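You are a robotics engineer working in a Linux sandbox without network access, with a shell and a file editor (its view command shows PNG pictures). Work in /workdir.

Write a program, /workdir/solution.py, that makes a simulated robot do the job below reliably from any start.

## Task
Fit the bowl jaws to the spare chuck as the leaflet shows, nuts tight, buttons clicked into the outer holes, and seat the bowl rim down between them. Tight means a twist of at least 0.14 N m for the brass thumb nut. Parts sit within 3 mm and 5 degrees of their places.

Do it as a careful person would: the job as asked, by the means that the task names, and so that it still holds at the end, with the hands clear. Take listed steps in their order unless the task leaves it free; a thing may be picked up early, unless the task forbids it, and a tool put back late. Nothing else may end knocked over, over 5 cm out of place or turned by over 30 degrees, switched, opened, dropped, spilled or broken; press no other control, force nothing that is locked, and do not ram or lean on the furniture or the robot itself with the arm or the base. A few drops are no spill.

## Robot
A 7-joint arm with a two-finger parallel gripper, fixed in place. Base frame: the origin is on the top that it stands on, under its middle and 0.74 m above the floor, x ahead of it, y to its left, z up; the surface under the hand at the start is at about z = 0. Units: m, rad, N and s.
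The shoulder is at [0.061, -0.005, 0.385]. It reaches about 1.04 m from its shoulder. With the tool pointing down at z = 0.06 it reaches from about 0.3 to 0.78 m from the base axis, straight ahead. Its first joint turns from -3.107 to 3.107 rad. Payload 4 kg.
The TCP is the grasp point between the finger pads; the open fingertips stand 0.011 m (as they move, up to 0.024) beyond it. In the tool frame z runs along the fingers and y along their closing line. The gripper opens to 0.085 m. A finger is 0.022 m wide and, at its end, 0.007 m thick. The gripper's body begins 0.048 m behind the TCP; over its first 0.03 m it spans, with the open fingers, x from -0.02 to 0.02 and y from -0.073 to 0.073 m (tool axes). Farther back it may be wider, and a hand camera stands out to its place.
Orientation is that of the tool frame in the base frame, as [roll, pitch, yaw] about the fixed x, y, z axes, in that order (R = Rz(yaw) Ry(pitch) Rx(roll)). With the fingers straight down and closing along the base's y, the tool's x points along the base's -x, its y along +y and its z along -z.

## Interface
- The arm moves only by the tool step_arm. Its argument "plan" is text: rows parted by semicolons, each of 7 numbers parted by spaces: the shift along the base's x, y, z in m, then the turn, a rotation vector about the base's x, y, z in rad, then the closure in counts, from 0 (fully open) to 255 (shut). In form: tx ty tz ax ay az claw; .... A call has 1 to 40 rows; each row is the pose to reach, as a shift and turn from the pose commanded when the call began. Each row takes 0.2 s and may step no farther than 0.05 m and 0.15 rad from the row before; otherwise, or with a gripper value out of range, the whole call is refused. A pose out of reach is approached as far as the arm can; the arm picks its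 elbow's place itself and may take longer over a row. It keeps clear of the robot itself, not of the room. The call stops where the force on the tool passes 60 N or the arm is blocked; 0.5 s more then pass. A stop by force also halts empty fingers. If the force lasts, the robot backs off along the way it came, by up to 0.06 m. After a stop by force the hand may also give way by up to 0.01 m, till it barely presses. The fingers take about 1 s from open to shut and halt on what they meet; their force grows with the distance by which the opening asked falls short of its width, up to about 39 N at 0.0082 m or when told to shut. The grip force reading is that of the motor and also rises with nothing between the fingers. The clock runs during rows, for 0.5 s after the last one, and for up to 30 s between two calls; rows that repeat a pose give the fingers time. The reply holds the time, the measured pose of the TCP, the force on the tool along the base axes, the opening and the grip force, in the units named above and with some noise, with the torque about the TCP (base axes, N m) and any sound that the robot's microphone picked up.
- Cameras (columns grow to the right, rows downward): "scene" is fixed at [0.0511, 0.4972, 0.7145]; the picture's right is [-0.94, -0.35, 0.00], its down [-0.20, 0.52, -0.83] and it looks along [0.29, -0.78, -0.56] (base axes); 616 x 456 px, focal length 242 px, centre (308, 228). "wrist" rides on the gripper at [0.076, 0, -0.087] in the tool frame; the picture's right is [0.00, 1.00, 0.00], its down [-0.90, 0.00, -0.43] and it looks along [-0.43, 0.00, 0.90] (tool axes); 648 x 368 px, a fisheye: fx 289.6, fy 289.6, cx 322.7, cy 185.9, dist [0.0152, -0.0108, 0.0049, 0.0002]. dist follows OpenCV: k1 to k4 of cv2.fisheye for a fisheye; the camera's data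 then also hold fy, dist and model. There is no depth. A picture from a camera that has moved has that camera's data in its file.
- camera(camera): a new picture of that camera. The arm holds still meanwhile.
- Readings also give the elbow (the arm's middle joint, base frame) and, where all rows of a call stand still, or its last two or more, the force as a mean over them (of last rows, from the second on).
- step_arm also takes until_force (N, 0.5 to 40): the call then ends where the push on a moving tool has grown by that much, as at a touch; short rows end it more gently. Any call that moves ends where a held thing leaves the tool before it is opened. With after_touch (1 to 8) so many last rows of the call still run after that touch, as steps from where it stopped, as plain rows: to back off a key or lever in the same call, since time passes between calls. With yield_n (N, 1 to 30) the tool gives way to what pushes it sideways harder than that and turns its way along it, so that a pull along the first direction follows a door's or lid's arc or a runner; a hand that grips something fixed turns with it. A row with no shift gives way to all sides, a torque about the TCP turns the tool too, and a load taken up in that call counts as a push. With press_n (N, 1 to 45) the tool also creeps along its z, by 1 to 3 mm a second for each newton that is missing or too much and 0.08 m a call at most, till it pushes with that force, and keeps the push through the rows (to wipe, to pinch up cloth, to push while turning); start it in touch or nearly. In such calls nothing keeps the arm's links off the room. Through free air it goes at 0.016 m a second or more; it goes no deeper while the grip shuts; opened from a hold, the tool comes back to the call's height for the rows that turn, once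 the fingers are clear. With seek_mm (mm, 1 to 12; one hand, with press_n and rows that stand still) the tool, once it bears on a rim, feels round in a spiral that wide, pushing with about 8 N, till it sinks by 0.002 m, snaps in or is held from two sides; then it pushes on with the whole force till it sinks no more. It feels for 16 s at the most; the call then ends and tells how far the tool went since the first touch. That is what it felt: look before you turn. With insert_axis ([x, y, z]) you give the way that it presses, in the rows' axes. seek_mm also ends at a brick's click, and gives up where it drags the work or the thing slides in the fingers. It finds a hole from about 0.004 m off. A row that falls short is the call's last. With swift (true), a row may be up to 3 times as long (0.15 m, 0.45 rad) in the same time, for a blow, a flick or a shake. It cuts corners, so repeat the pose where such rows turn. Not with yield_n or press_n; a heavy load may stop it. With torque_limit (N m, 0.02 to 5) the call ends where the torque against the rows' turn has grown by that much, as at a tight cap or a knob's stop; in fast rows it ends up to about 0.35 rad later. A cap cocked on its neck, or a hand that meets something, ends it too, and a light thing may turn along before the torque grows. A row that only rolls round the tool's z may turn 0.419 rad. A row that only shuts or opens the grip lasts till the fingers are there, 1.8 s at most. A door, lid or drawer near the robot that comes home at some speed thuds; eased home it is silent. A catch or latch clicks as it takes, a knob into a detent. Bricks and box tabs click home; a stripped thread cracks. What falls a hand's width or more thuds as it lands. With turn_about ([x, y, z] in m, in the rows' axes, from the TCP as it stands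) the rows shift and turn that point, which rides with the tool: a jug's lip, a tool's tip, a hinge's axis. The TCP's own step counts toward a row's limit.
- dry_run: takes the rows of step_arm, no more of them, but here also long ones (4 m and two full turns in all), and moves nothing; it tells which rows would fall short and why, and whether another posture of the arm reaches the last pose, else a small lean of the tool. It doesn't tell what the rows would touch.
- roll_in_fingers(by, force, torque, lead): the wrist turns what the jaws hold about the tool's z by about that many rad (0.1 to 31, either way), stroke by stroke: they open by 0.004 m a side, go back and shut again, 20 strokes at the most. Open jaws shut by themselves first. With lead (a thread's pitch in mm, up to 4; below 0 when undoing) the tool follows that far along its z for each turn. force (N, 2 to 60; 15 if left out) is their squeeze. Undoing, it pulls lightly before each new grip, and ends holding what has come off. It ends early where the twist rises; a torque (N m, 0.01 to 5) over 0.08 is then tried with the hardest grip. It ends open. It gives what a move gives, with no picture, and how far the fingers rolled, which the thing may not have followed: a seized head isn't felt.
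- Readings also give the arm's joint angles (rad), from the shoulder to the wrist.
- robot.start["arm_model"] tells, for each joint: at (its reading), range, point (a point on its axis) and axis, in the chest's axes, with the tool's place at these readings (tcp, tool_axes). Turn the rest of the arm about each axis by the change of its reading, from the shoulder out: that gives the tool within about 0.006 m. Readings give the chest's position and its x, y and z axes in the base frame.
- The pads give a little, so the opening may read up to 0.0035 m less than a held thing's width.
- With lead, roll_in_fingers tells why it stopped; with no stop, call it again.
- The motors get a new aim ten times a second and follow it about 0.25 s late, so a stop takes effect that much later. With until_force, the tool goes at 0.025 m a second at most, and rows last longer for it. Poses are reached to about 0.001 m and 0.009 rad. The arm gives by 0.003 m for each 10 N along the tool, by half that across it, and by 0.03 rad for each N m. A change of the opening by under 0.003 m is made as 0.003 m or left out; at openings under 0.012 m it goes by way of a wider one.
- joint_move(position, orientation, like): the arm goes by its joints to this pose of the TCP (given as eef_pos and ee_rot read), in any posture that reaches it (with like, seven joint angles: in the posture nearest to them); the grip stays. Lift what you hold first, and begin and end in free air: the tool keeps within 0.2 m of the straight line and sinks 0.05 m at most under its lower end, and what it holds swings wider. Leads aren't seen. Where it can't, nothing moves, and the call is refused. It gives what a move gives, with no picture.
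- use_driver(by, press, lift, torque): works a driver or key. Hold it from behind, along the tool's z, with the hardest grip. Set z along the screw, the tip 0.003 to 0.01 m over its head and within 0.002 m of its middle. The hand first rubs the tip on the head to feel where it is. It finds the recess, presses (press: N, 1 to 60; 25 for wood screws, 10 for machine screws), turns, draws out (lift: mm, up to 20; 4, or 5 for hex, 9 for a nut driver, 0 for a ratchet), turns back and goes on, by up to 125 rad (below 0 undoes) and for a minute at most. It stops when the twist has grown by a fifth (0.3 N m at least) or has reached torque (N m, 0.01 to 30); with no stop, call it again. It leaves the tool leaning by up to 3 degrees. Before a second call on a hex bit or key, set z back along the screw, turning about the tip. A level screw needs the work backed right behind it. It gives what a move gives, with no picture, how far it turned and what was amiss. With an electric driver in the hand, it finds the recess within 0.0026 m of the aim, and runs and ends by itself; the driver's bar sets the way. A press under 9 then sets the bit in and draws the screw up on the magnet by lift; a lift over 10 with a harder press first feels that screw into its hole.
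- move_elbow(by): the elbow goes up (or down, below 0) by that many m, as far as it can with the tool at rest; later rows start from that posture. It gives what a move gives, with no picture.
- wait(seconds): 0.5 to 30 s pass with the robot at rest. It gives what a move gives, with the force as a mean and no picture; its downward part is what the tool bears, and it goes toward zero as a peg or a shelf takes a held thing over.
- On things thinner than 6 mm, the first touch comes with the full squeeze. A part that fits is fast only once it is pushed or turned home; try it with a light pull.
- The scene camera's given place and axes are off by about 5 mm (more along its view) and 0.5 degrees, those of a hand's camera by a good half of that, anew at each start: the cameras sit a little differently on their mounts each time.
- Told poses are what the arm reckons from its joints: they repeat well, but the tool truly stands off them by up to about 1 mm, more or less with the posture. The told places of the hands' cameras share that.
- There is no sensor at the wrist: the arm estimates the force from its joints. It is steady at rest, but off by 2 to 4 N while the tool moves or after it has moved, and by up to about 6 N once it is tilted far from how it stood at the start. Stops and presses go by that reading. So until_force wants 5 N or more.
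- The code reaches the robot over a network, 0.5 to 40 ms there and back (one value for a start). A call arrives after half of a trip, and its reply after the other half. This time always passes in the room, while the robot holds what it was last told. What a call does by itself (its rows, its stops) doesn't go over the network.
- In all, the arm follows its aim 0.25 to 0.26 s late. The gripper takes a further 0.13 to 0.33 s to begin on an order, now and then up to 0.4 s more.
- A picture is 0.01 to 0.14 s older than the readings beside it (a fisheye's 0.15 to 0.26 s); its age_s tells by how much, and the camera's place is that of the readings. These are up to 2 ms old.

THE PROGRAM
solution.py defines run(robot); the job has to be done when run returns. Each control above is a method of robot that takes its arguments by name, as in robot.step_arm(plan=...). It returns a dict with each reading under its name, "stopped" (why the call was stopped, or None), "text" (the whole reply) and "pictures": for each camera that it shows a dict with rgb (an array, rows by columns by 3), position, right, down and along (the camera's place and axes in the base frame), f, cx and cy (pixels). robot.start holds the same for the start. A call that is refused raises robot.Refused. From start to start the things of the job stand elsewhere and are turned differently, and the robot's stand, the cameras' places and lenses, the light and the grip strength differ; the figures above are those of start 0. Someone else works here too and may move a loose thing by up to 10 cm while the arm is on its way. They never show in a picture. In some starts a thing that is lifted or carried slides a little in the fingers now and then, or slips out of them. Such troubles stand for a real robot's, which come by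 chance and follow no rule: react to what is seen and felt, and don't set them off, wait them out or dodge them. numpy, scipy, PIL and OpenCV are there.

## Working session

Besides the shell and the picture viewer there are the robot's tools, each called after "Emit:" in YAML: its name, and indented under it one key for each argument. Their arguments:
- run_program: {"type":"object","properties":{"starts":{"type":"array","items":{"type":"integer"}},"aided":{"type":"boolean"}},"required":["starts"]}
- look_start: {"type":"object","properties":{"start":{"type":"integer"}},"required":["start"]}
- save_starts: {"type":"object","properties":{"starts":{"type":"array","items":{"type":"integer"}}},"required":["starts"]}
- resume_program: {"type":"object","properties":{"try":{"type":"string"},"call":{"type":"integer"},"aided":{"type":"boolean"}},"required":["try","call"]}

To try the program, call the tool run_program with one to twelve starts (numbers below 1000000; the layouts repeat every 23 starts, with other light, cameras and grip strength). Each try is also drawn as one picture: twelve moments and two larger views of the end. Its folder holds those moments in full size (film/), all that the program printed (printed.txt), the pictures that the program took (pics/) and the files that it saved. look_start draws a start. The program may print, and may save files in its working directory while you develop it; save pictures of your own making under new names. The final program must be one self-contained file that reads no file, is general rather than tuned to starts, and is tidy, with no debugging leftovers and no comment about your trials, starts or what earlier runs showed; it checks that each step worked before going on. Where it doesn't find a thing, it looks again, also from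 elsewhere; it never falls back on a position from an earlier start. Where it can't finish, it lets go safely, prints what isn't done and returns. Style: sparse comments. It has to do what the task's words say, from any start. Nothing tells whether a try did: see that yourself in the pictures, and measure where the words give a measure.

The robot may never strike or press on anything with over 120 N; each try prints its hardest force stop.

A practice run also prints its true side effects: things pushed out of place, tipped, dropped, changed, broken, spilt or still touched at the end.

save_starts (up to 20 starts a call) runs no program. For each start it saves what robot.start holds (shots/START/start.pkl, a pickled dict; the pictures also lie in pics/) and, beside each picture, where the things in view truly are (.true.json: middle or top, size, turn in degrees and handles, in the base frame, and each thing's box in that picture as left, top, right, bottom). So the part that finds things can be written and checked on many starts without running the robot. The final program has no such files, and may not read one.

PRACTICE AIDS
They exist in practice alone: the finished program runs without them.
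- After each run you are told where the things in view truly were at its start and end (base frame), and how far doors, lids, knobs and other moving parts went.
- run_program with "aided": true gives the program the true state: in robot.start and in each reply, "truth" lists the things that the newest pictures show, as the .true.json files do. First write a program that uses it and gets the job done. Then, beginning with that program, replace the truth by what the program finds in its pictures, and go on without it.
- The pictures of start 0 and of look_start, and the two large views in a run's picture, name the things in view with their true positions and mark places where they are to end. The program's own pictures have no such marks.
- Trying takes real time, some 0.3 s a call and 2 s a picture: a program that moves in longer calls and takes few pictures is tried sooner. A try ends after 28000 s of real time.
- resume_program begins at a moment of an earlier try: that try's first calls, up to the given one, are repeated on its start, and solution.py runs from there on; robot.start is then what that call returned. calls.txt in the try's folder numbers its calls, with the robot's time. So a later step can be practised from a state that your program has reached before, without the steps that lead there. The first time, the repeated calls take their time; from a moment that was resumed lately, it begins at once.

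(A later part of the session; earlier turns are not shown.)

```bash
cd /workdir && ls && ls dev dev/src && wc -l dev/src/* && cat dev/build.sh && diff -rq dev/src dev/src_035
```

```text
__pycache__
dev
pics
runs
shots
showtruth.py
solution.py
start0
dev:
G0.pkl
arm0.py
ba.py
base.py
build.sh
devwrap.py
e1.py
e2.py
e3.py
e4.py
ed.py
ex1.py
ex10.py
ex11.py
ex12.py
ex13.py
ex14.py
ex15.py
ex16.py
ex17.py
ex18.py
ex19.py
ex2.py
ex20.py
ex21.py
ex22.py
ex23.py
ex3.py
ex4.py
ex5.py
ex6.py
ex7.py
ex8.py
ex9.py
exlib.py
expick.py
final_035.py
lg.sh
lib.py
lib_old.py
mkres.py
mont.py
n1.py
n10.py
n11.py
n12.py
n2.py
n3.py
n4.py
n5.py
n6.py
n7.py
n8.py
n9.py
notes.sh
plates.pkl
plates_tail.py
q.py
rooms.pkl
s1.py
s2.py
s3.py
s4.py
s5.py
s6.py
s7.py
src
src_022
src_027
src_029
src_031
src_034
src_035
survey.py
t1.py
t10.py
t11.py
t12.py
t13.py
t14.py
t15.py
t16.py
t17.py
t18.py
t19.py
t2.py
t20.py
t21.py
t22.py
t23.py
t24.py
t25.py
t26.py
t27.py
t28.py
t29.py
t3.py
t30.py
t31.py
t32.py
t33.py
t4.py
t5.py
t6.py
t7.py
t8.py
t9.py
tools.py

dev/src:
a_geom.py
b_arm.py
c_view.py
d_shapes.py
e_find.py
f_room.py
g_plan.py
h_hand.py
i_job.py
  132 dev/src/a_geom.py
  151 dev/src/b_arm.py
  220 dev/src/c_view.py
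  159 dev/src/d_shapes.py
  212 dev/src/e_find.py
  163 dev/src/f_room.py
  293 dev/src/g_plan.py
  284 dev/src/h_hand.py
  343 dev/src/i_job.py
 1957 total
#!/bin/bash
# build.sh [experiment.py] : dev build with the spy wrapper; build.sh final : the clean program
cd /workdir/dev
if [ "$1" = final ]; then cat src/*.py | grep -v '^ *note(' > ../solution.py; else cat src/*.py $@ devwrap.py > ../solution.py; fi
cat src/*.py > lib.py
python3 -m py_compile ../solution.py
Files dev/src/a_geom.py and dev/src_035/a_geom.py differ
Files dev/src/e_find.py and dev/src_035/e_find.py differ
Files dev/src/f_room.py and dev/src_035/f_room.py differ
Files dev/src/g_plan.py and dev/src_035/g_plan.py differ
Files dev/src/h_hand.py and dev/src_035/h_hand.py differ
Files dev/src/i_job.py and dev/src_035/i_job.py differ
```

```bash
cd /workdir/dev && cat src/a_* src/b_* src/c_*
```

```text
"""Fits four jaw plates, four thumb nuts, eight buttons and a bowl to the spare chuck."""
import contextlib
import copy
import functools
import itertools
import math

import cv2
import numpy as np
from scipy.ndimage import gaussian_filter1d
from scipy.spatial import ConvexHull
from scipy.spatial.transform import Rotation

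X, Y, Z = np.eye(3)
MM = 0.001
DEG = math.pi / 180

# The parts, in metres. A plate's origin is the chuck's axis in its top face, y along its slide.
BOARD_Z = 0.018
BASE_R, BASE_Z, FACE_Z, SLIDE_Z, STUD_Z = 0.070, 0.014, 0.0723, 0.080, 0.102
CHUCK_TIERS = ((BASE_R, 0, BASE_Z), (0.020, BASE_Z, 0.030), (0.048, 0.030, FACE_Z), (0.059, FACE_Z, SLIDE_Z))
STUD_R, PIN_R, INNER_R, OUTER_R = 0.033, 0.050, 0.052, 0.065
PLATE_T, PLATE_IN, PLATE_OUT, HOLE_R = 0.010, 0.0182, 0.0767, 0.0036
PLATE_MID = np.array([0, (PLATE_IN + PLATE_OUT) / 2, 0])
DECK_Z = SLIDE_Z + PLATE_T
NUT_R, NUT_H, HEAD_H, BOSS_R, BORE_R = 0.010, 0.014, 0.0105, 0.0065, 0.0038
BUTTON_R, BUTTON_H, CROWN_R, CROWN_H, STEM_R, STEM_H = 0.008, 0.016, 0.00605, 0.004, 0.0027, 0.009
BOWL_R, BOWL_H, FOOT_R, FOOT_H = 0.0558, 0.056, 0.0216, 0.010
JAW_BOARD, BUTTON_BOARD = (0.135, 0.130), (0.105, 0.130)

FULL_GAP, FINGER = 0.085, 0.022


class Failed(Exception):
    """The job cannot go on."""


class Setback(Exception):
    """A step went wrong and may be tried again."""


def unit(v):
    v = np.asarray(v, float)
    return v / np.maximum(np.linalg.norm(v, axis=-1, keepdims=True), 1e-12)


def norm(v):
    return float(np.linalg.norm(v))


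def cross(a, b):
    a, b = np.asarray(a, float), np.asarray(b, float)
    return a[..., [1, 2, 0]] * b[..., [2, 0, 1]] - a[..., [2, 0, 1]] * b[..., [1, 2, 0]]


def turn(v):
    return cv2.Rodrigues(np.array(v, float))[0]


def turn_of(R):
    return Rotation.from_matrix(R).as_rotvec()


def squared(M):
    u, _, vt = np.linalg.svd(M)
    return u @ vt


def yawed(a):
    return turn(a * Z)


def heading(v):
    return math.atan2(v[1], v[0])


def toward(a):
    return np.array([math.cos(a), math.sin(a), 0.0])


def wrap(a, period=2 * math.pi):
    return (a + period / 2) % period - period / 2


def at_height(p, z):
    return np.array([p[0], p[1], z])


def apart(p, q):
    return math.hypot(p[0] - q[0], p[1] - q[1])


def near_any(p, places, within):
    return any(apart(p, place) < within for place in places)


def hand_axes(side, lean=0.0):
    """Tool axes with the camera on the heading `side` and the fingers swung that way by `lean`."""
    return yawed(side) @ turn(-lean * Y) @ np.diag([1.0, -1.0, -1.0])


def tip_length(gap):
    """How far the fingertips stand beyond the TCP at this opening."""
    return math.sqrt(0.0575 ** 2 - (gap / 2 - 0.0055) ** 2) - 0.033


class Pose:
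    def __init__(self, p, R=None):
        self.p = np.array(p, float)
        self.R = np.eye(3) if R is None else np.array(R, float)

    def __call__(self, points):
        return np.asarray(points, float) @ self.R.T + self.p

    def __matmul__(self, other):
        return Pose(self(other.p), self.R @ other.R)

    def inv(self):
        return Pose(-self.R.T @ self.p, self.R.T)

    def shifted(self, d):
        return Pose(self.p + d, self.R)

    def blend(self, other, s):
        return Pose(self.p + s * (other.p - self.p), turn(s * turn_of(other.R @ self.R.T)) @ self.R)

    @property
    def tilt(self):
        return math.acos(np.clip(self.R[2, 2], -1, 1))


NOMINAL_MOUNT = Pose([0.0762, 0, -0.087], squared(np.array([[0, 1, 0], [-0.9026, 0, -0.4304], [-0.4304, 0, 0.9026]]).T))


class Kinematics:
    def __init__(self, start):
        model = start['arm_model']
        chest = Pose(start['chest position'], np.array(start['chest axes']).T)
        self.rest = np.array(model['at'])
        self.low, self.high = np.array(model['range']).T
        self.points = chest(model['point'])
        self.axes = unit(model['axis']) @ chest.R.T
        self.tool = chest @ Pose(model['tcp'], squared(np.array(model['tool_axes']).T))
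        self.shoulder = at_height(self.points[0], self.points[1][2])
        self.upper = norm(self.points[3] - self.points[1])
        self.fore = norm(self.points[5] - self.points[3])
        self.hand = norm(self.tool.p - self.points[5])

    def forward(self, q):
        R, t = np.eye(3), np.zeros(3)
        points, axes = [], []
        for point, axis, angle in zip(self.points, self.axes, q - self.rest):
            points.append(R @ point + t)
            axes.append(R @ axis)
            R = R @ turn(axis * angle)
            t = points[-1] - R @ point
        return Pose(t, R) @ self.tool, np.array(points), np.array(axes)

    def azimuth(self, p):
        return heading(p - self.shoulder)

    def span(self, pose):
        return norm(pose.p - pose.R[:, 2] * self.hand - self.shoulder)

    def in_span(self, pose):
        return 0.256 < self.span(pose) < self.upper + self.fore - 0.008

    def solve(self, pose, q):
        """Joint angles for this pose near q, with the third joint kept."""
        q, free = q.copy(), [0, 1, 3, 4, 5, 6]
        for _ in range(25):
            now, points, axes = self.forward(q)
            miss = np.r_[pose.p - now.p, 0.3 * turn_of(pose.R @ now.R.T)]
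            if norm(miss) < 3e-4:
                q[6] = wrap(q[6])
                return q
            J = np.c_[cross(axes, now.p - points), 0.3 * axes].T[:, free]
            step = np.linalg.solve(J.T @ J + 1e-5 * np.eye(6), J.T @ miss)
            q[free] += step * min(1.0, 0.5 / np.abs(step).max())
        return None

    def posture(self, pose):
        """An elbow-up posture with room in every joint, or None."""
        if not self.in_span(pose):
            return None
        wrist = pose.p - pose.R[:, 2] * self.hand - self.shoulder
        a, b, d = self.upper, self.fore, norm(wrist)
        bend = math.pi - math.acos((a * a + b * b - d * d) / (2 * a * b))
        lift = math.acos(wrist[2] / d) - math.acos((a * a + d * d - b * b) / (2 * a * d))
        swing = heading(wrist)
        pitch = math.pi - math.asin(np.clip(pose.R[:, 2] @ toward(swing), -1, 1))
        seed = np.array([swing, lift, 0, bend, 0, pitch - lift - bend, wrap(heading(pose.R[:, 0]) - swing)])
        for swivel in (0, 0.3, -0.3, 0.6, -0.6):
            seed[2] = swivel
            q = self.solve(pose, seed)
            room = np.array([0.1, 0.1, 0.1, 0.02, 0.1, 0.05, 0.12])
            if q is not None and np.all(q > self.low + room) and np.all(q < self.high - room):
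                return q
        return None


class Arm:
    """Moves the robot, and keeps its readings and the pose that it was last sent to."""

    def __init__(self, robot):
        self.robot = robot
        self.kin = Kinematics(robot.start)
        self.mount = NOMINAL_MOUNT
        self.claw = self.clicks = 0
        self.read(robot.start)

    def read(self, reply, aim=None):
        self.pose = Pose(reply['eef_pos'], Rotation.from_euler('xyz', reply['ee_rot']).as_matrix())
        self.q = np.array(reply['joint angles'], float)
        self.gap = reply['finger_gap']
        self.force = np.array(reply['contact_force'], float)
        self.stopped = reply['stopped']
        self.clicks += 'snap' in reply['text']
        self.aim = aim if aim is not None and not self.stopped else self.pose
        if norm(self.aim.p - self.pose.p) > 2 * MM + 0.8 * MM * norm(self.force):
            self.aim = self.pose

    def send(self, poses, **options):
        rows = (np.r_[p.p - self.aim.p, turn_of(p.R @ self.aim.R.T)] for p in poses)
        plan = '; '.join(' '.join('%.5f' % v for v in row) + ' %d' % self.claw for row in rows)
        self.read(self.robot.step_arm(plan=plan, **options), None if 'press_n' in options else poses[-1])

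    def path(self, goals, step):
        poses, last = [], self.aim
        for goal in goals:
            n = max(1, math.ceil(max(norm(goal.p - last.p) / step, norm(turn_of(goal.R @ last.R.T)) / 0.12)))
            poses += [last.blend(goal, (i + 1) / n) for i in range(n)]
            last = goal
        return poses

    def move(self, *goals, step=0.03, rest=1, **options):
        """Straight lines through the goals. Tells whether the arm got there unstopped."""
        poses = self.path(goals, step) + [goals[-1]] * rest
        for i in range(0, len(poses), 40):
            self.send(poses[i:i + 40], **options)
            if self.stopped:
                return False
        return True

    def shift(self, d, **options):
        return self.move(self.aim.shifted(d), **options)

    def settle(self, goal):
        """Makes up for a miss that is larger than the joints' smallest steps."""
        for _ in range(2):
            miss = goal.p - self.pose.p
            if norm(miss) > 0.75 * MM and not self.stopped:
                self.shift(0.7 * miss)

    def swing(self, goal, q=None, halvings=2):
        """A move by the joints, which also sets the elbow upright. Tells whether the robot took it."""
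        q = self.kin.posture(goal) if q is None else q
        rpy = Rotation.from_matrix(goal.R).as_euler('xyz')
        try:
            self.read(self.robot.joint_move(position=goal.p.tolist(), orientation=rpy.tolist(), like=q.tolist()), goal)
            return True
        except self.robot.Refused:
            half = (self.q + q) / 2
            if not halvings or not self.swing(self.kin.forward(half)[0], half, halvings - 1):
                return False
            return bool(self.stopped) or self.swing(goal, q, halvings - 1)

    def grip(self, gap):
        self.claw = int(np.clip(round(255 * (1 - gap / FULL_GAP)), 0, 255))
        self.send([self.aim] * 3)

    def screw(self, by, torque):
        """Screws what is between the fingers down, or up if `by` is below 0. Tells whether the torque was reached."""
        self.read(self.robot.roll_in_fingers(by=by, lead=math.copysign(1.0, by), torque=torque))
        self.claw = round(255 * (1 - self.gap / FULL_GAP))
        return 'twist' in (self.stopped or '')

    def pause(self, seconds=0.5):
        self.read(self.robot.wait(seconds=seconds), self.aim)

    def look(self):
        picture = self.robot.camera(camera='wrist')['pictures']['wrist']
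        return View(picture, self.pose, self.mount, self.gap)


LIGHTER, DARKER = 1, -1


class View:
    """A wrist picture, placed by the tool's pose and the camera's true mount."""

    def __init__(self, picture, tool, mount, gap):
        self.rgb = np.ascontiguousarray(picture['rgb'][..., :3], np.uint8)
        self.light = ((self.rgb / 255.0) ** 2.2).astype(np.float32)
        self.f = picture['f']
        self.centre = np.array([picture['cx'], picture['cy']])
        self.k = picture['dist']
        self.size = np.array(self.rgb.shape[1::-1])
        self.tool, self.eye, self.gap = tool, tool @ mount, gap
        self.clear = self.unhidden()

    def unhidden(self):
        """The pixels that show the room: neither the fingers nor the lens's rim."""
        hidden = np.zeros(self.rgb.shape[:2], np.uint8)
        h, t = self.gap / 2, tip_length(self.gap)
        pad = [(h, t), (h + 0.008, t), (h + 0.014, t - 0.02), (h + 0.014, t - 0.04), (h, t - 0.04)]
        links = [(h + 0.004, t - 0.04), (h + 0.03, t - 0.037), (max(h + 0.036, 0.055), t - 0.06),
                 (0.07, -0.085), (0.004, -0.085), (0.004, -0.07)]
        for side in (-1, 1):
            for width, outline in ((0.0115, pad), (0.02, links)):
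                corners = [[x, side * y, z] for x in (-width, 0, width) for y, z in outline]
                cv2.fillConvexPoly(hidden, cv2.convexHull(self.project(self.tool(corners)).round().astype(np.int32)), 1)
        hidden = cv2.dilate(hidden, np.ones((5, 5), np.uint8))
        v, u = np.indices(hidden.shape)
        clear = (hidden == 0) & (np.hypot(u - self.centre[0], v - self.centre[1]) < 1.08 * self.f)
        clear[:3] = clear[-22:] = clear[:, :3] = clear[:, -3:] = False
        return clear

    def blank(self, corners):
        """Leaves out what lies within the outline of these corners."""
        corners = np.vstack([np.linspace(a, b, 8) for a, b in itertools.combinations(corners, 2)])
        corners = corners[unit(corners - self.eye.p) @ self.eye.R[:, 2] > 0.1]
        if len(corners) > 2:
            mask = np.zeros(self.clear.shape, np.uint8)
            cv2.fillConvexPoly(mask, cv2.convexHull(self.project(corners).round().astype(np.int32)), 1)
            self.clear &= mask == 0

    def stretch(self, angle):
        a = angle * angle
        return 1 + a * (self.k[0] + a * (self.k[1] + a * (self.k[2] + a * self.k[3])))

    def project(self, points):
        q = (np.asarray(points, float) - self.eye.p) @ self.eye.R
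        r = np.maximum(np.hypot(q[..., 0], q[..., 1]), 1e-12)
        angle = np.minimum(np.arctan2(r, q[..., 2]), 1.6)
        return self.centre + q[..., :2] * (self.f * angle * self.stretch(angle) / r)[..., None]

    def rays(self, uv):
        xy = (np.asarray(uv, float) - self.centre) / self.f
        r = np.maximum(np.linalg.norm(xy, axis=-1, keepdims=True), 1e-12)
        angle = r
        for _ in range(5):
            angle = r / self.stretch(angle)
        return np.concatenate([xy * np.sin(angle) / r, np.cos(angle)], -1) @ self.eye.R.T

    def on_level(self, uv, z):
        d = self.rays(uv)
        return self.eye.p + d * ((z - self.eye.p[2]) / np.minimum(d[..., 2:], -1e-3))

    def sees(self, uv):
        at = np.clip(np.round(uv).astype(int), 0, self.size - 1)
        return self.clear[at[..., 1], at[..., 0]]

    def sample(self, image, uv):
        uv = uv.astype(np.float32)
        return cv2.remap(image, uv[..., 0], uv[..., 1], cv2.INTER_LINEAR, borderMode=cv2.BORDER_REPLICATE)

    def edges(self, points, outward, along, polarity, reach):
        """The picture's edge next to each model point: its place, normal and strength.

        Polarity tells how the outside differs: LIGHTER, DARKER or, if 0, in any way."""
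        uv = self.project(points)
        tangent = unit(self.project(points + 1e-4 * along) - uv)
        normal = tangent[:, ::-1] * [-1, 1]
        normal *= np.where(np.sum((self.project(points + 1e-4 * outward) - uv) * normal, 1) < 0, -1, 1)[:, None]
        s = np.arange(-reach - 3, reach + 3.01, 0.25)
        across = uv[:, None] + normal[:, None] * s[:, None]
        profile = sum(self.sample(self.light, across + k * tangent[:, None]) for k in (-0.8, 0, 0.8)) / 3
        slope = gaussian_filter1d(profile, 2.5, axis=1, order=1, mode='nearest') * 4
        level = gaussian_filter1d(profile.mean(2), 8, axis=1, mode='nearest')
        sign = polarity[:, None]
        change = np.where(sign == 0, np.linalg.norm(slope, axis=2) / 1.7, sign * slope.mean(2))
        strength = change / np.sqrt(level + 0.01) * 115
        peak = (change >= np.roll(change, 1, 1)) & (change > np.roll(change, -1, 1)) & (np.abs(s) <= reach)
        score = np.where(peak, strength * np.exp(-0.5 * (s / reach) ** 2), 0)
        row, i = np.arange(len(uv)), np.clip(score.argmax(1), 1, len(s) - 2)
        a, b, c = change[row, i - 1], change[row, i], change[row, i + 1]
        offset = s[i] + 0.25 * np.clip(0.5 * (a - c) / np.minimum(a - 2 * b + c, -1e-9), -1, 1)
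        weight = np.where(score[row, i] > 2.0, np.minimum(strength[row, i] / 12, 1), 0)
        return offset, normal, weight, self.sees(uv) & self.sees(uv + normal * offset[:, None])


class Plan:
    """Views redrawn as seen from straight above, true to scale at one height."""

    def __init__(self, views, centre, half, cell, z):
        self.cell, n = cell, int(2 * half / cell)
        self.corner = at_height(centre, z) - [half, half, 0]
        self.places = self.corner + np.dstack([*np.indices((n, n))[::-1], np.zeros((n, n))]) * cell
        total, count = np.zeros((n, n, 3), np.float32), np.zeros((n, n), np.float32)
        for view in views:
            uv = view.project(self.places)
            seen = view.sees(uv)
            total += np.log(view.sample(view.light, uv) + 0.004) * seen[..., None]
            count += seen
        self.seen = count > 0
        log = total / np.maximum(count, 1)[..., None]
        self.shade, self.red, self.yellow = log.mean(2), log[..., 0] - log[..., 1], log[..., 1] - log[..., 2]

    def peaks(self, score, floor, spacing, most):
        """The cells of the best local maxima."""
        k = 2 * int(spacing / self.cell) + 1
        j, i = np.nonzero((score >= cv2.dilate(score, np.ones((k, k), np.uint8))) & (score > floor))
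        return [(j[n], i[n]) for n in np.argsort(-score[j, i])[:most]]

    def mean(self, image, region):
        """The image's mean over the seen part of a sliding region, and the share seen."""
        kernel = (region / region.sum()).astype(np.float32)
        share = cv2.filter2D(self.seen.astype(np.float32), -1, kernel, borderType=cv2.BORDER_CONSTANT)
        total = cv2.filter2D((image * self.seen).astype(np.float32), -1, kernel, borderType=cv2.BORDER_CONSTANT)
        return total / np.maximum(share, 0.02), share

    def search(self, image, regions, half, angles, grain, floor, most, share=0.75):
        """Poses at which the image is higher in the first of two regions than in the second."""
        g = np.arange(-int(half / self.cell), int(half / self.cell) + 1) * self.cell
        x, y = np.meshgrid(g, g)
        best, best_angle = np.zeros_like(self.shade), np.zeros_like(self.shade)
        for a in angles:
            pair = regions(x * math.cos(a) + y * math.sin(a), y * math.cos(a) - x * math.sin(a))
            (high, seen), (low, seen_too) = (self.mean(image, region) for region in pair)
            scatter = sum(self.mean(image ** 2, region)[0] for region in pair) - high ** 2 - low ** 2
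            score = (high - low) / np.sqrt(np.abs(scatter) + grain ** 2) * (seen > share) * (seen_too > share / 2)
            best_angle[score > best] = a
            best = np.maximum(best, score)
        return [Pose(self.places[c], yawed(best_angle[c])) for c in self.peaks(best, floor, 0.6 * half, most)]


def ring(centre, radius, n, polarity, arc=(0, 2 * math.pi)):
    """Model points of a level circle: place, outward normal, tangent and polarity in each row."""
    a = arc[0] + (np.arange(n) + 0.5) / n * (arc[1] - arc[0])
    out = np.stack([np.cos(a), np.sin(a), 0 * a], 1)
    return np.c_[centre + radius * out, out, cross(Z, out), np.full(n, polarity)]


def stroke(a, b, n, polarity, outward=None):
    """Model points of a straight edge; by default its outside is on the right."""
    a, b = np.array(a, float), np.array(b, float)
    along = unit(b - a)
    outward = cross(along, Z) if outward is None else outward
    places = a + 1.5 * MM * along + np.linspace(0, 1, n)[:, None] * (b - a - 3 * MM * along)
    return np.c_[places, np.tile(np.r_[outward, along, polarity], (n, 1))]


def placed(shape, pose, eye):
    """The model points of a shape that stands at this pose."""
    rows = shape(pose.inv()(eye))
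    return np.c_[pose(rows[:, :3]), rows[:, 3:6] @ pose.R.T, rows[:, 6:9] @ pose.R.T, rows[:, 9]]


def facing(rows, eye):
    return np.sum((eye - rows[:, :3]) * rows[:, 3:6], 1) > 0


def outline(rows, eye, height):
    """The silhouette of a prism whose top edge is given."""
    rows = rows.copy()
    rows[facing(rows, eye), 2] -= height
    return rows


class Fit:
    """Lays a shape's edges onto one or more views.

    `loose` gives the spread allowed to the shape's shift and turn in the frame `axes` (0 holds it).
    With `mount` the camera's place on the hand is fitted too."""

    def __init__(self, views, shape, pose, loose, reaches=(6, 4, 2.5, 1.5, 1.5), axes=None, mount=None):
        self.pose, self.mount = pose, mount
        axes = np.eye(3) if axes is None else axes
        spread = np.r_[loose, [0.006] * 3 + [0.008] * 3 if mount else [0] * 6]
        free = spread > 0
        total = np.zeros(free.sum())
        for reach in reaches:
            found = [self.observe(view, shape, reach, axes) for view in views]
            J, offset, weight = (np.concatenate(x) for x in zip(*found))
            J, prior = J[:, free], (0.5 / spread[free]) ** 2
            step = np.zeros(free.sum())
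            for scale in reach * np.array([1, 0.7, 0.5, 0.35, 0.25, 0.25, 0.25]):
                w = weight / (1 + ((J @ step - offset) / max(scale, 0.35)) ** 2) ** 2
                step = np.linalg.solve(J.T @ (J * w[:, None]) + np.diag(prior), J.T @ (w * offset) - prior * total)
            total += step
            full = np.zeros(12)
            full[free] = step
            self.pose = Pose(self.pose.p + axes @ full[:3], turn(axes @ full[3:6]) @ self.pose.R)
            if mount:
                self.mount = self.mount @ Pose(full[6:9], turn(full[9:]))
                for view in views:
                    view.eye = view.tool @ self.mount
        self.count = len(offset)
        self.match = float(np.sum((np.abs(J @ step - offset) < 0.7) & (weight > 0))) / max(self.count, 1)

    def observe(self, view, shape, reach, axes):
        rows = placed(shape, self.pose, view.eye.p)
        points = rows[:, :3]
        offset, normal, weight, seen = view.edges(points, rows[:, 3:6], rows[:, 6:9], rows[:, 9], reach)
        uv = view.project(points)
        slope = np.stack([np.sum((view.project(points + 1e-5 * e) - uv) * normal, 1) / 1e-5 for e in np.eye(3)], 1)
        J = np.c_[slope @ axes, cross(points - self.pose.p, slope) @ axes,
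                  -slope @ view.eye.R, -cross(points - view.eye.p, slope) @ view.eye.R]
        return J[seen], offset[seen], weight[seen]

    def holds(self, match, count):
        return self.match >= match and self.count >= count
```

```bash
cd /workdir/dev && cat src/d_* src/e_* 
```

```text
CIRCLE = ring(0, 1, 48, 0)[:, :3]
HOLES = np.array([STUD_R * Y, PIN_R * Y] + [r * toward(math.pi / 2 + s * math.pi / 8)
                                            for r in (INNER_R, OUTER_R) for s in (-1, 1)])
PLATE_CORNERS = np.array([[-0.0533, 0.0552, 0], [-0.0163, PLATE_IN, 0], [0.0163, PLATE_IN, 0], [0.0533, 0.0552, 0]])
PLATE_EDGE = np.vstack([stroke(a, b, n, 0) for a, b, n in zip(PLATE_CORNERS, PLATE_CORNERS[1:], (24, 16, 24))]
                       + [ring(0, PLATE_OUT, 50, 0, (48 * DEG, 132 * DEG))])
PLATE_HOLES = np.vstack([ring(hole, HOLE_R, 20, LIGHTER) for hole in HOLES])
SLIDE_CORNERS = np.array([[-0.011, 0.018, SLIDE_Z], [0.011, 0.018, SLIDE_Z], [0.011, 0.058, SLIDE_Z],
                          [-0.011, 0.058, SLIDE_Z]])
SLIDE_EDGES = [np.vstack([stroke(c[i], c[(i + 1) % 4], (12, 24)[i % 2], LIGHTER) for i in range(4)])
               for c in (SLIDE_CORNERS @ yawed(k * math.pi / 2).T for k in range(4))]
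BOWL_PROFILE = np.array([(BOWL_R, -BOWL_H), (BOWL_R, -0.050), (0.0542, -0.042), (0.0511, -0.033), (0.0449, -0.024),
                         (0.0365, -0.016), (FOOT_R, -FOOT_H)])
# The leaflet's origin is the middle of its lower edge; y points to its back.
SHEET = np.array([[-0.21, 0, 0.006], [0.21, 0, 0.006], [0.21, 0.149, 0.265], [-0.21, 0.149, 0.265]])


def polygon(corners, n, polarity):
    return np.vstack([stroke(a, b, n, polarity) for a, b in zip(corners, np.roll(corners, -1, 0))])


def rectangle(half, z):
    return np.array([[-1, -1, 0], [1, -1, 0], [1, 1, 0], [-1, 1, 0]]) * [*half, 0] + z * Z


def board_shape(half):
    edges = polygon(rectangle(half, BOARD_Z), 30, DARKER)
    return lambda eye: edges


def leaflet_shape(eye):
    return np.vstack([stroke(SHEET[i], SHEET[(i + 1) % 4], 30, DARKER) for i in (3, 0, 1)])


def plate_shape(eye):
    return np.vstack([PLATE_HOLES, PLATE_EDGE[~facing(PLATE_EDGE, eye)]])


def deck_shape(eye):
    """What stays to be seen of a plate on the chuck."""
    return np.vstack([PLATE_HOLES[40:], PLATE_EDGE[64:][~facing(PLATE_EDGE[64:], eye)]])


def chuck_shape(eye, slides=range(4)):
    parts = [outline(SLIDE_EDGES[k], eye, SLIDE_Z - FACE_Z) for k in slides]
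    return np.vstack([ring(FACE_Z * Z, 0.0119, 40, LIGHTER)] + parts)


def turned_outline(profile, eye, n):
    """The silhouette of a convex turned body with these (radius, height) rings."""
    points = np.vstack([r * CIRCLE + z * Z for r, z in profile])
    ahead = unit(points.mean(0) - eye)
    u = unit(cross(ahead, X + 0.3 * Y))
    flat = (points - eye) @ np.c_[u, cross(ahead, u)] / ((points - eye) @ ahead)[:, None]
    hull = cv2.convexHull(flat.astype(np.float32), returnPoints=False)[:, 0]
    hull = np.r_[hull, hull[0]]
    run = np.r_[0, np.cumsum(np.linalg.norm(np.diff(flat[hull], axis=0), axis=1))]
    at = np.arange(n) / n * run[-1]
    places = np.stack([np.interp(at, run, points[hull, k]) for k in range(3)], 1)
    along = unit(np.roll(places, -1, 0) - np.roll(places, 1, 0))
    outward = unit(cross(along, places - eye))
    outward *= np.sign(np.sum(outward * (places - points.mean(0)), 1))[:, None]
    return np.c_[places, outward, along, np.zeros(n)]


def knob_shape(head, stub, bore, eye):
    """The edges of a turned head with a stub under it, from any side."""
    radius, face = head[0] if eye[2] > 0 else head[-1]
    rim = ring(face * Z, radius, 26, 0)
    rows = [turned_outline(head, eye, 60), rim[facing(rim, eye)]]
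    if bore and abs(unit(eye)[2]) > 0.3:
        rows.append(ring((0 if eye[2] > 0 else stub[1]) * Z, bore, 20, 0))
    if unit(eye)[2] < 0.35:
        radius, under = head[-1]
        edge = turned_outline([(stub[0], under), stub], eye, 30)
        ray = eye - edge[:, :3]
        crossing = edge[:, :3] + ray * np.maximum((under - edge[:, 2:3]) / ray[:, 2:], 0)
        rows.append(edge[(ray[:, 2] < 0) | (np.linalg.norm(crossing[:, :2], axis=1) > radius)])
    return np.vstack(rows)


def bowl_shape(eye):
    return np.vstack([ring(0, FOOT_R, 40, 0), turned_outline(BOWL_PROFILE, eye, 90)])


def turned_hull(profile, n=8):
    return np.vstack([ring(z * Z, r / math.cos(math.pi / n), n, 0)[:, :3] for r, z in profile])


def round_holds(radius):
    return [(np.zeros(3), a * DEG, 2 * radius) for a in range(0, 360, 15)]


class Kind:
    """A kind of part as it lies in one way. Its origin is in its top, `heights` above the surface.

    `holds` are the (middle, heading, width) of the ways to pinch it, `depths` how far down the fingers may go."""

    def __init__(self, name, count, shape, hull, heights, holds, depths, play):
        self.name, self.count, self.shape, self.hull, self.heights = name, count, shape, hull, heights
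        self.holds, self.depths, self.play = holds, np.array(depths) * MM, play
        self.middle, self.height = holds[0][0], heights[0]
        self.centre = self.middle - self.height / 2 * Z
        self.radius = max(apart(p, self.middle) for p in hull)
        self.upright, self.lies, self.headings, self.tumbles = self, [self], [0], []

    def topple(self, height, centre, holds, tumbles):
        """Adds the lie that is a quarter turn farther from upright.

        `tumbles` are the (heading, extent) of the sides over which it can be turned back."""
        pose = Pose(-centre * Z, turn(-len(self.lies) * math.pi / 2 * Y)) @ Pose(-self.centre)
        lie = Kind(self.name, self.count, functools.partial(placed, self.shape, pose), pose(self.hull), [height],
                   holds, [height / MM - 1.5, height / MM - 3.5], self.play)
        lie.upright, lie.centre, lie.tumbles = self, -centre * Z, tumbles
        lie.headings = np.arange(0, 360, 20 if len(self.lies) == 1 else 360) * DEG
        self.lies.append(lie)


def knob(name, count, head, stub, bore, heights, width, depths):
    """A nut or a button: upright, on its side, and upside down."""
    radius, length, middle = width / 2, -stub[1], -head[-1][1] / 2
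    hull = turned_hull([(radius, 0), head[-1], stub])
    kind = Kind(name, count, functools.partial(knob_shape, head, stub, bore), hull, heights, round_holds(radius),
                depths, 0.0115)
    kind.centre = -middle * Z
    holds = [(np.zeros(3), a, width) for a in (0, math.pi)]
    holds += [((length / 2 - middle) * X, a, length) for a in (-math.pi / 2, math.pi / 2)]
    kind.topple(width, radius, holds, [(0, length - middle - 2 * MM)])
    kind.topple(length, length - middle, kind.holds, [(a, radius + 2 * MM) for _, a, _ in kind.holds])
    return kind


PLATE_RIM = np.vstack([PLATE_CORNERS, PLATE_EDGE[[12, 52, 68, 78, 89, 99, 109], :3], PLATE_MID])
PLATE = Kind('jaw plate', 4, plate_shape, np.vstack([PLATE_RIM, PLATE_RIM - PLATE_T * Z]), [PLATE_T],
             [(PLATE_MID, a, PLATE_OUT - PLATE_IN) for a in (0, math.pi)], (8.5, 7, 5.5, 4.5), 0.010)
NUT = knob('thumb nut', 4, [(NUT_R, 0), (NUT_R, -HEAD_H)], (BOSS_R, -NUT_H), BORE_R, [NUT_H], 0.0208, (11, 9, 6))
BUTTON = knob('button', 8, [(CROWN_R, 0), (BUTTON_R, -CROWN_H), (BUTTON_R, -BUTTON_H)], (STEM_R, -BUTTON_H - STEM_H), 0,
              [BUTTON_H, BUTTON_H + STEM_H], 2 * BUTTON_R, (12.5, 10))
BOWL = Kind('bowl', 1, bowl_shape, turned_hull([*BOWL_PROFILE[::2], (FOOT_R, 0)], 12), [BOWL_H],
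            round_holds(FOOT_R), (9, 7), 0.016)
BOWL.centre = -0.04 * Z
KINDS = (PLATE, NUT, BUTTON, BOWL)
# A plate looks the same upside down, but buttons do not click into it.
OVERTURNED = copy.copy(PLATE)
PLATE.lies.append(OVERTURNED)


class Part:
    def __init__(self, kind, pose):
        self.kind, self.pose = kind, pose
        self.middle, self.centre = pose(kind.middle), pose(kind.centre)
        self.solid = solid(pose(kind.hull))


def solid(points):
    """The planes that bound these points."""
    return np.unique(ConvexHull(points).equations.round(6), axis=0)


SLIDING = [0.005, 0.005, 0, 0, 0, 0]
LEVEL = [0.008, 0.008, 0, 0, 0, 0.15]
FREE = [0.008, 0.008, 0.008, 0.15, 0.15, 0.15]


def below(view):
    """The middle of what a view shows of the table."""
    return view.on_level(view.centre - [0, 30], 0.0)


def find_chuck(view):
    """The bare chuck, by its cross of dark slides."""
    def regions(x, y):
        r, across = np.hypot(x, y), np.minimum(np.abs(x), np.abs(y))
        return ((across < 0.01) & (r > 0.019) & (r < 0.056)) | (r < 0.01), (across > 0.014) & (r < 0.043)

    plan = Plan([view], below(view), 0.55, 2.5 * MM, SLIDE_Z)
    for guess in plan.search(-plan.shade, regions, 0.06, np.arange(0, 90, 7.5) * DEG, 0.3, 0.6, 5):
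        fit = Fit([view], chuck_shape, guess.shifted(-SLIDE_Z * Z), [0.008] * 3 + [0, 0, 0.15], (4, 3, 2, 1.5, 1.5))
        if fit.holds(0.65, 180) and abs(fit.pose.p[2]) < 0.025:
            ray = unit(fit.pose(SLIDE_Z * Z) - view.eye.p)
            return Pose(fit.pose.p - ray * fit.pose.p[2] / ray[2], fit.pose.R)
    return None


def wooden_patches(views, centre, reach, half, most):
    def regions(x, y):
        out = np.maximum(np.abs(x) - half[0], np.abs(y) - half[1])
        return (out > -0.025) & (out < -0.004), (out > 0.004) & (out < 0.025)

    plan = Plan(views, centre, reach + 0.21, 5 * MM, BOARD_Z)
    wood = np.clip(plan.yellow - np.median(plan.yellow[plan.seen]), -0.1, 0.35)
    guesses = plan.search(wood, regions, 0.21, np.arange(0, 180, 4) * DEG, 0.1, 0.3, 6, 0.4)
    return [Pose(at_height(guess.p, 0), guess.R) for guess in guesses if apart(guess.p, centre) < reach][:most]


def fit_board(views, near, chuck):
    """The size and pose of the board near this place; its x points away from the chuck."""
    found = []
    for half in (JAW_BOARD, BUTTON_BOARD):
        for guess in wooden_patches(views, near, 0.12, half, 1):
            R = max((guess.R @ yawed(k * math.pi / 2) for k in range(4)), key=lambda R: R[:, 0] @ (guess.p - chuck.p))
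            fit = Fit(views, board_shape(half), Pose(guess.p, R), LEVEL, (10, 7, 5, 3, 2, 1.5))
            found.append((fit.match, half, fit.pose))
    match, half, pose = max(found, key=lambda f: f[0], default=(0, None, None))
    return (half, pose) if match > 0.45 else None


def find_leaflet(views, chuck, row):
    """The leaflet, by its white lower edge; `row` is the heading of the line of boards."""
    def regions(x, y):
        within = (np.abs(x) < 0.205) & (y > 0.003) & (y < 0.016)
        return within, (np.abs(x) < 0.24) & (y > -0.016) & (y < 0.016) & ((y < -0.003) | (np.abs(x) > 0.215))

    plan = Plan(views, chuck.p, 0.55, 4 * MM, 0)
    angles = [row + side + d * DEG for side in (0, math.pi) for d in range(-20, 21, 2)]
    guesses = plan.search(plan.shade - 1.5 * plan.yellow, regions, 0.25, angles, 0.3, 0.4, 4, 0.4)
    fits = [Fit(views, leaflet_shape, guess, [0.02, 0.01, 0, 0, 0, 0.1], (14, 10, 6, 3, 2, 1.5))
            for guess in guesses if guess.inv()(chuck.p)[1] < 0]
    return max(fits, key=lambda f: f.match * f.count, default=None)


def dark_spots(view, centre, half, z):
    plan = Plan([view], centre, half, 0.8 * MM, z)
    shade = np.where(plan.seen, plan.shade, -6).astype(np.float32)
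    shade = cv2.GaussianBlur(shade, (0, 0), 1.0)
    depth = cv2.morphologyEx(shade, cv2.MORPH_BLACKHAT, cv2.getStructuringElement(cv2.MORPH_ELLIPSE, (17, 17)))
    depth = np.minimum(depth, 1.5)
    score = cv2.GaussianBlur(depth, (0, 0), 2.5) - cv2.GaussianBlur(depth, (0, 0), 5)
    return np.array([plan.places[c] for c in plan.peaks(score * plan.seen, 0.07, 3 * MM, 250)]).reshape(-1, 3)


def hole_patterns(spots):
    """Sets of spots that lie as a plate's holes do, in any oblique view. The best come first."""
    xy, found = spots[:, :2], []
    weights = np.c_[HOLES[:, :2], np.ones(6)] @ np.linalg.inv(np.c_[HOLES[[0, 4, 5], :2], np.ones(3)])
    unskew = np.linalg.inv(HOLES[4:, :2] - HOLES[0, :2])
    for i, stud in enumerate(xy):
        near = np.nonzero(np.linalg.norm(xy - stud, axis=1) < 0.056)[0]
        if len(near) < 5:
            continue
        pairs = np.array([p for p in itertools.permutations(near, 2) if i not in p])
        trios = np.concatenate([np.tile(stud, (len(pairs), 1, 1)), xy[pairs]], 1)
        skew = unskew @ (trios[:, 1:] - stud)
        scale = np.linalg.svd(skew, compute_uv=False)
        sane = (np.linalg.det(skew) > 0) & (scale[:, 1] > 0.4) & (scale[:, 0] > 0.75) & (scale[:, 0] < 1.5)
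        gaps = np.linalg.norm((weights @ trios[sane])[:, :, None] - xy[near], axis=3)
        for gap in gaps:
            hit = gap.min(1) < 2.6 * MM
            if hit.sum() >= 5:
                found.append((np.minimum(gap.min(1), 4 * MM).sum(), near[gap.argmin(1)], hit))
    return [(index, hit) for _, index, hit in sorted(found, key=lambda f: f[0])]


def plate_poses(view, places, hit):
    """The poses of a plate whose holes are seen toward these places."""
    rays = unit(places[hit] - view.eye.p)
    ahead = unit(rays.mean(0))
    frame = Pose(view.eye.p, np.array([unit(cross(Y, ahead)), cross(ahead, unit(cross(Y, ahead))), ahead]).T)
    local = rays @ frame.R
    _, turns, shifts, _ = cv2.solvePnPGeneric(HOLES[hit], local[:, :2] / local[:, 2:], np.eye(3), None,
                                              flags=cv2.SOLVEPNP_IPPE)
    return [frame @ Pose(t.ravel(), turn(r)) for r, t in zip(turns, shifts) if np.all(np.isfinite(r))]


def laid_flat(view, plate, z):
    middle = view.on_level(view.project(plate(PLATE_MID)), z)
    tips = view.on_level(view.project(plate(PLATE_CORNERS[[0, 3]])), z)
    R = yawed(heading(tips[1] - tips[0]))
    return Pose(middle - R @ PLATE_MID, R)


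def find_plates(view, centre, half, z):
    """The poses of the plates that this view shows at about this height, flat or leaning."""
    spots = dark_spots(view, centre, half, z)
    found, used = [], set()
    for index, hit in hole_patterns(spots)[:40]:
        if used & set(index[hit]):
            continue
        poses = plate_poses(view, spots[index], hit)
        tries = [Fit([view], plate_shape, p, [0.01, 0.01, 0.01, 0.2, 0.2, 0.2], (3, 3, 2, 1.5, 1.5))
                 for p in poses if p.R[2, 2] > 0.5 and abs(p(PLATE_MID)[2] - z) < 0.05]
        fit = max(tries, key=lambda f: f.match, default=None)
        if fit and fit.holds(0.7, 130):
            found.append(fit.pose)
            used |= set(index[hit])
    return found


def on_deck(plate, fitted):
    """Tells whether a plate is seen level with fitted ones that it overlaps: their holes have been taken for its."""
    middle = plate(PLATE_MID)
    return plate.tilt < 6 * DEG and abs(middle[2] - DECK_Z) < 5 * MM and near_any(middle, fitted, 0.05)


def blobs(plan, image, radius, floor):
    """The middles of the places where a disc of this radius stands out in the image, and by how much."""
    n = int((radius + 0.012) / plan.cell)
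    r = np.hypot(*np.meshgrid(np.arange(-n, n + 1), np.arange(-n, n + 1))) * plan.cell
    inside, seen = plan.mean(image, r < 0.9 * radius)
    around, _ = plan.mean(image, (r > radius + 0.005) & (r < radius + 0.012))
    score, found = (inside - around) * (seen > 0.7), []
    for cell in plan.peaks(score, floor, radius, 14):
        weight = np.clip(3 * (image - around[cell]) / score[cell] - 1.2, 0, 1) * plan.seen + 1e-6
        place = plan.places[cell]
        for _ in range(3):
            window = np.linalg.norm(plan.places - place, axis=2) < radius + 0.006
            place = np.average(plan.places[window], 0, weight[window])
        found.append((place, score[cell]))
    return found


def fit_round(views, kind, pose):
    return Fit(views, kind.shape, pose, SLIDING if len(kind.headings) == 1 else [0.005, 0.005, 0, 0, 0, 0.3])


def identify(views, room, lies, place):
    """The lie that best explains what the last view shows toward a place: its part and fit."""
    view, kind, best = views[-1], lies[0], (-1, None, None)
    away = unit(at_height(place - view.eye.p, 0))
    for lie in lies:
        for height, level in itertools.product(lie.heights, (DECK_Z, BOARD_Z, BASE_Z, 0.0)):
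            top = view.on_level(view.project(place), level + height + lie.centre[2]) - lie.centre
            if best[0] > 0.93 or not any(room.bears(top + 3 * MM * d, level) for d in (X, -X, Y, -Y)):
                continue
            for angle, shift in itertools.product(lie.headings, [0] if len(lie.headings) > 1 else [0, -2 * MM, 2 * MM]):
                fit = fit_round(views, lie, Pose(top + shift * away, yawed(angle)))
                score = fit.match - 0.03 * (lie is not kind or height > kind.height) - 0.5 * (fit.count < 45)
                if score > best[0]:
                    best = (score, Part(lie, fit.pose), fit)
    return best[1:]


def find_parts(view, room, kind, centre, half):
    """The parts of one kind that this view shows near a place."""
    parts = []
    if kind is PLATE:
        poses = find_plates(view, centre, half, BOARD_Z + PLATE_T)
        if apart(centre, room.chuck.p) < half:
            fitted = [part.middle for part in room.parts(PLATE, True)]
            poses += [pose for pose in find_plates(view, room.chuck.p, 0.12, STUD_Z) if not on_deck(pose, fitted)
                      and all(norm(pose(PLATE_MID) - other(PLATE_MID)) > 0.01 for other in poses)]
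        for known in room.parts(PLATE):
            same = [pose for pose in poses if apart(pose(PLATE_MID), known.middle) < 0.01]
            poses = [pose for pose in poses if pose not in same]
            if not same and apart(known.middle, centre) < half:
                fit = Fit([view], plate_shape, known.pose, FREE, (3, 2, 1.5, 1.5))
                same = [fit.pose] * fit.holds(0.75, 130)
            parts += [Part(known.kind, room.rested(view, pose)) for pose in same[:1]]
        new = [Part(PLATE, room.rested(view, pose)) for pose in poses]
        return new + [part for part in parts if all(norm(part.middle - other.middle) > 0.01 for other in new)]
    for part in room.parts(kind):
        fit = fit_round([view], part.kind, part.pose)
        if apart(part.middle, centre) < half and fit.holds(0.75, 45):
            parts.append(Part(part.kind, fit.pose))
    cell, level = 3 * MM if kind is BOWL else 1.2 * MM, BOARD_Z + kind.height + kind.centre[2]
    plan, radius = Plan([view], centre, half + kind.radius, cell, level), 0.95 * kind.radius
    if kind is NUT:
        spots = blobs(plan, np.maximum(plan.yellow - np.abs(plan.red), 0), radius, 0.12)
        spots += [(place, 0) for place, _ in blobs(plan, plan.shade, radius, 0.3)[:4]]
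    else:
        spots = blobs(plan, plan.red, radius, 0.7 if kind is BUTTON else 0.45)
    others = room.parts(kind, True) + (room.parts(NUT) + room.parts(NUT, True) if kind is BUTTON else [])
    for place, score in spots:
        ray = unit(place - view.eye.p)
        if all(norm(cross(ray, p.centre - view.eye.p)) > 1.1 * kind.radius for p in parts + others):
            part, fit = identify([view], room, kind.lies if score > 0.4 else [kind], place)
            if part and fit.holds(0.78 - (0.47 if room.sheltered(part.middle) else 0.35) * min(score, 0.95), 45):
                parts.append(part)
    return parts
```

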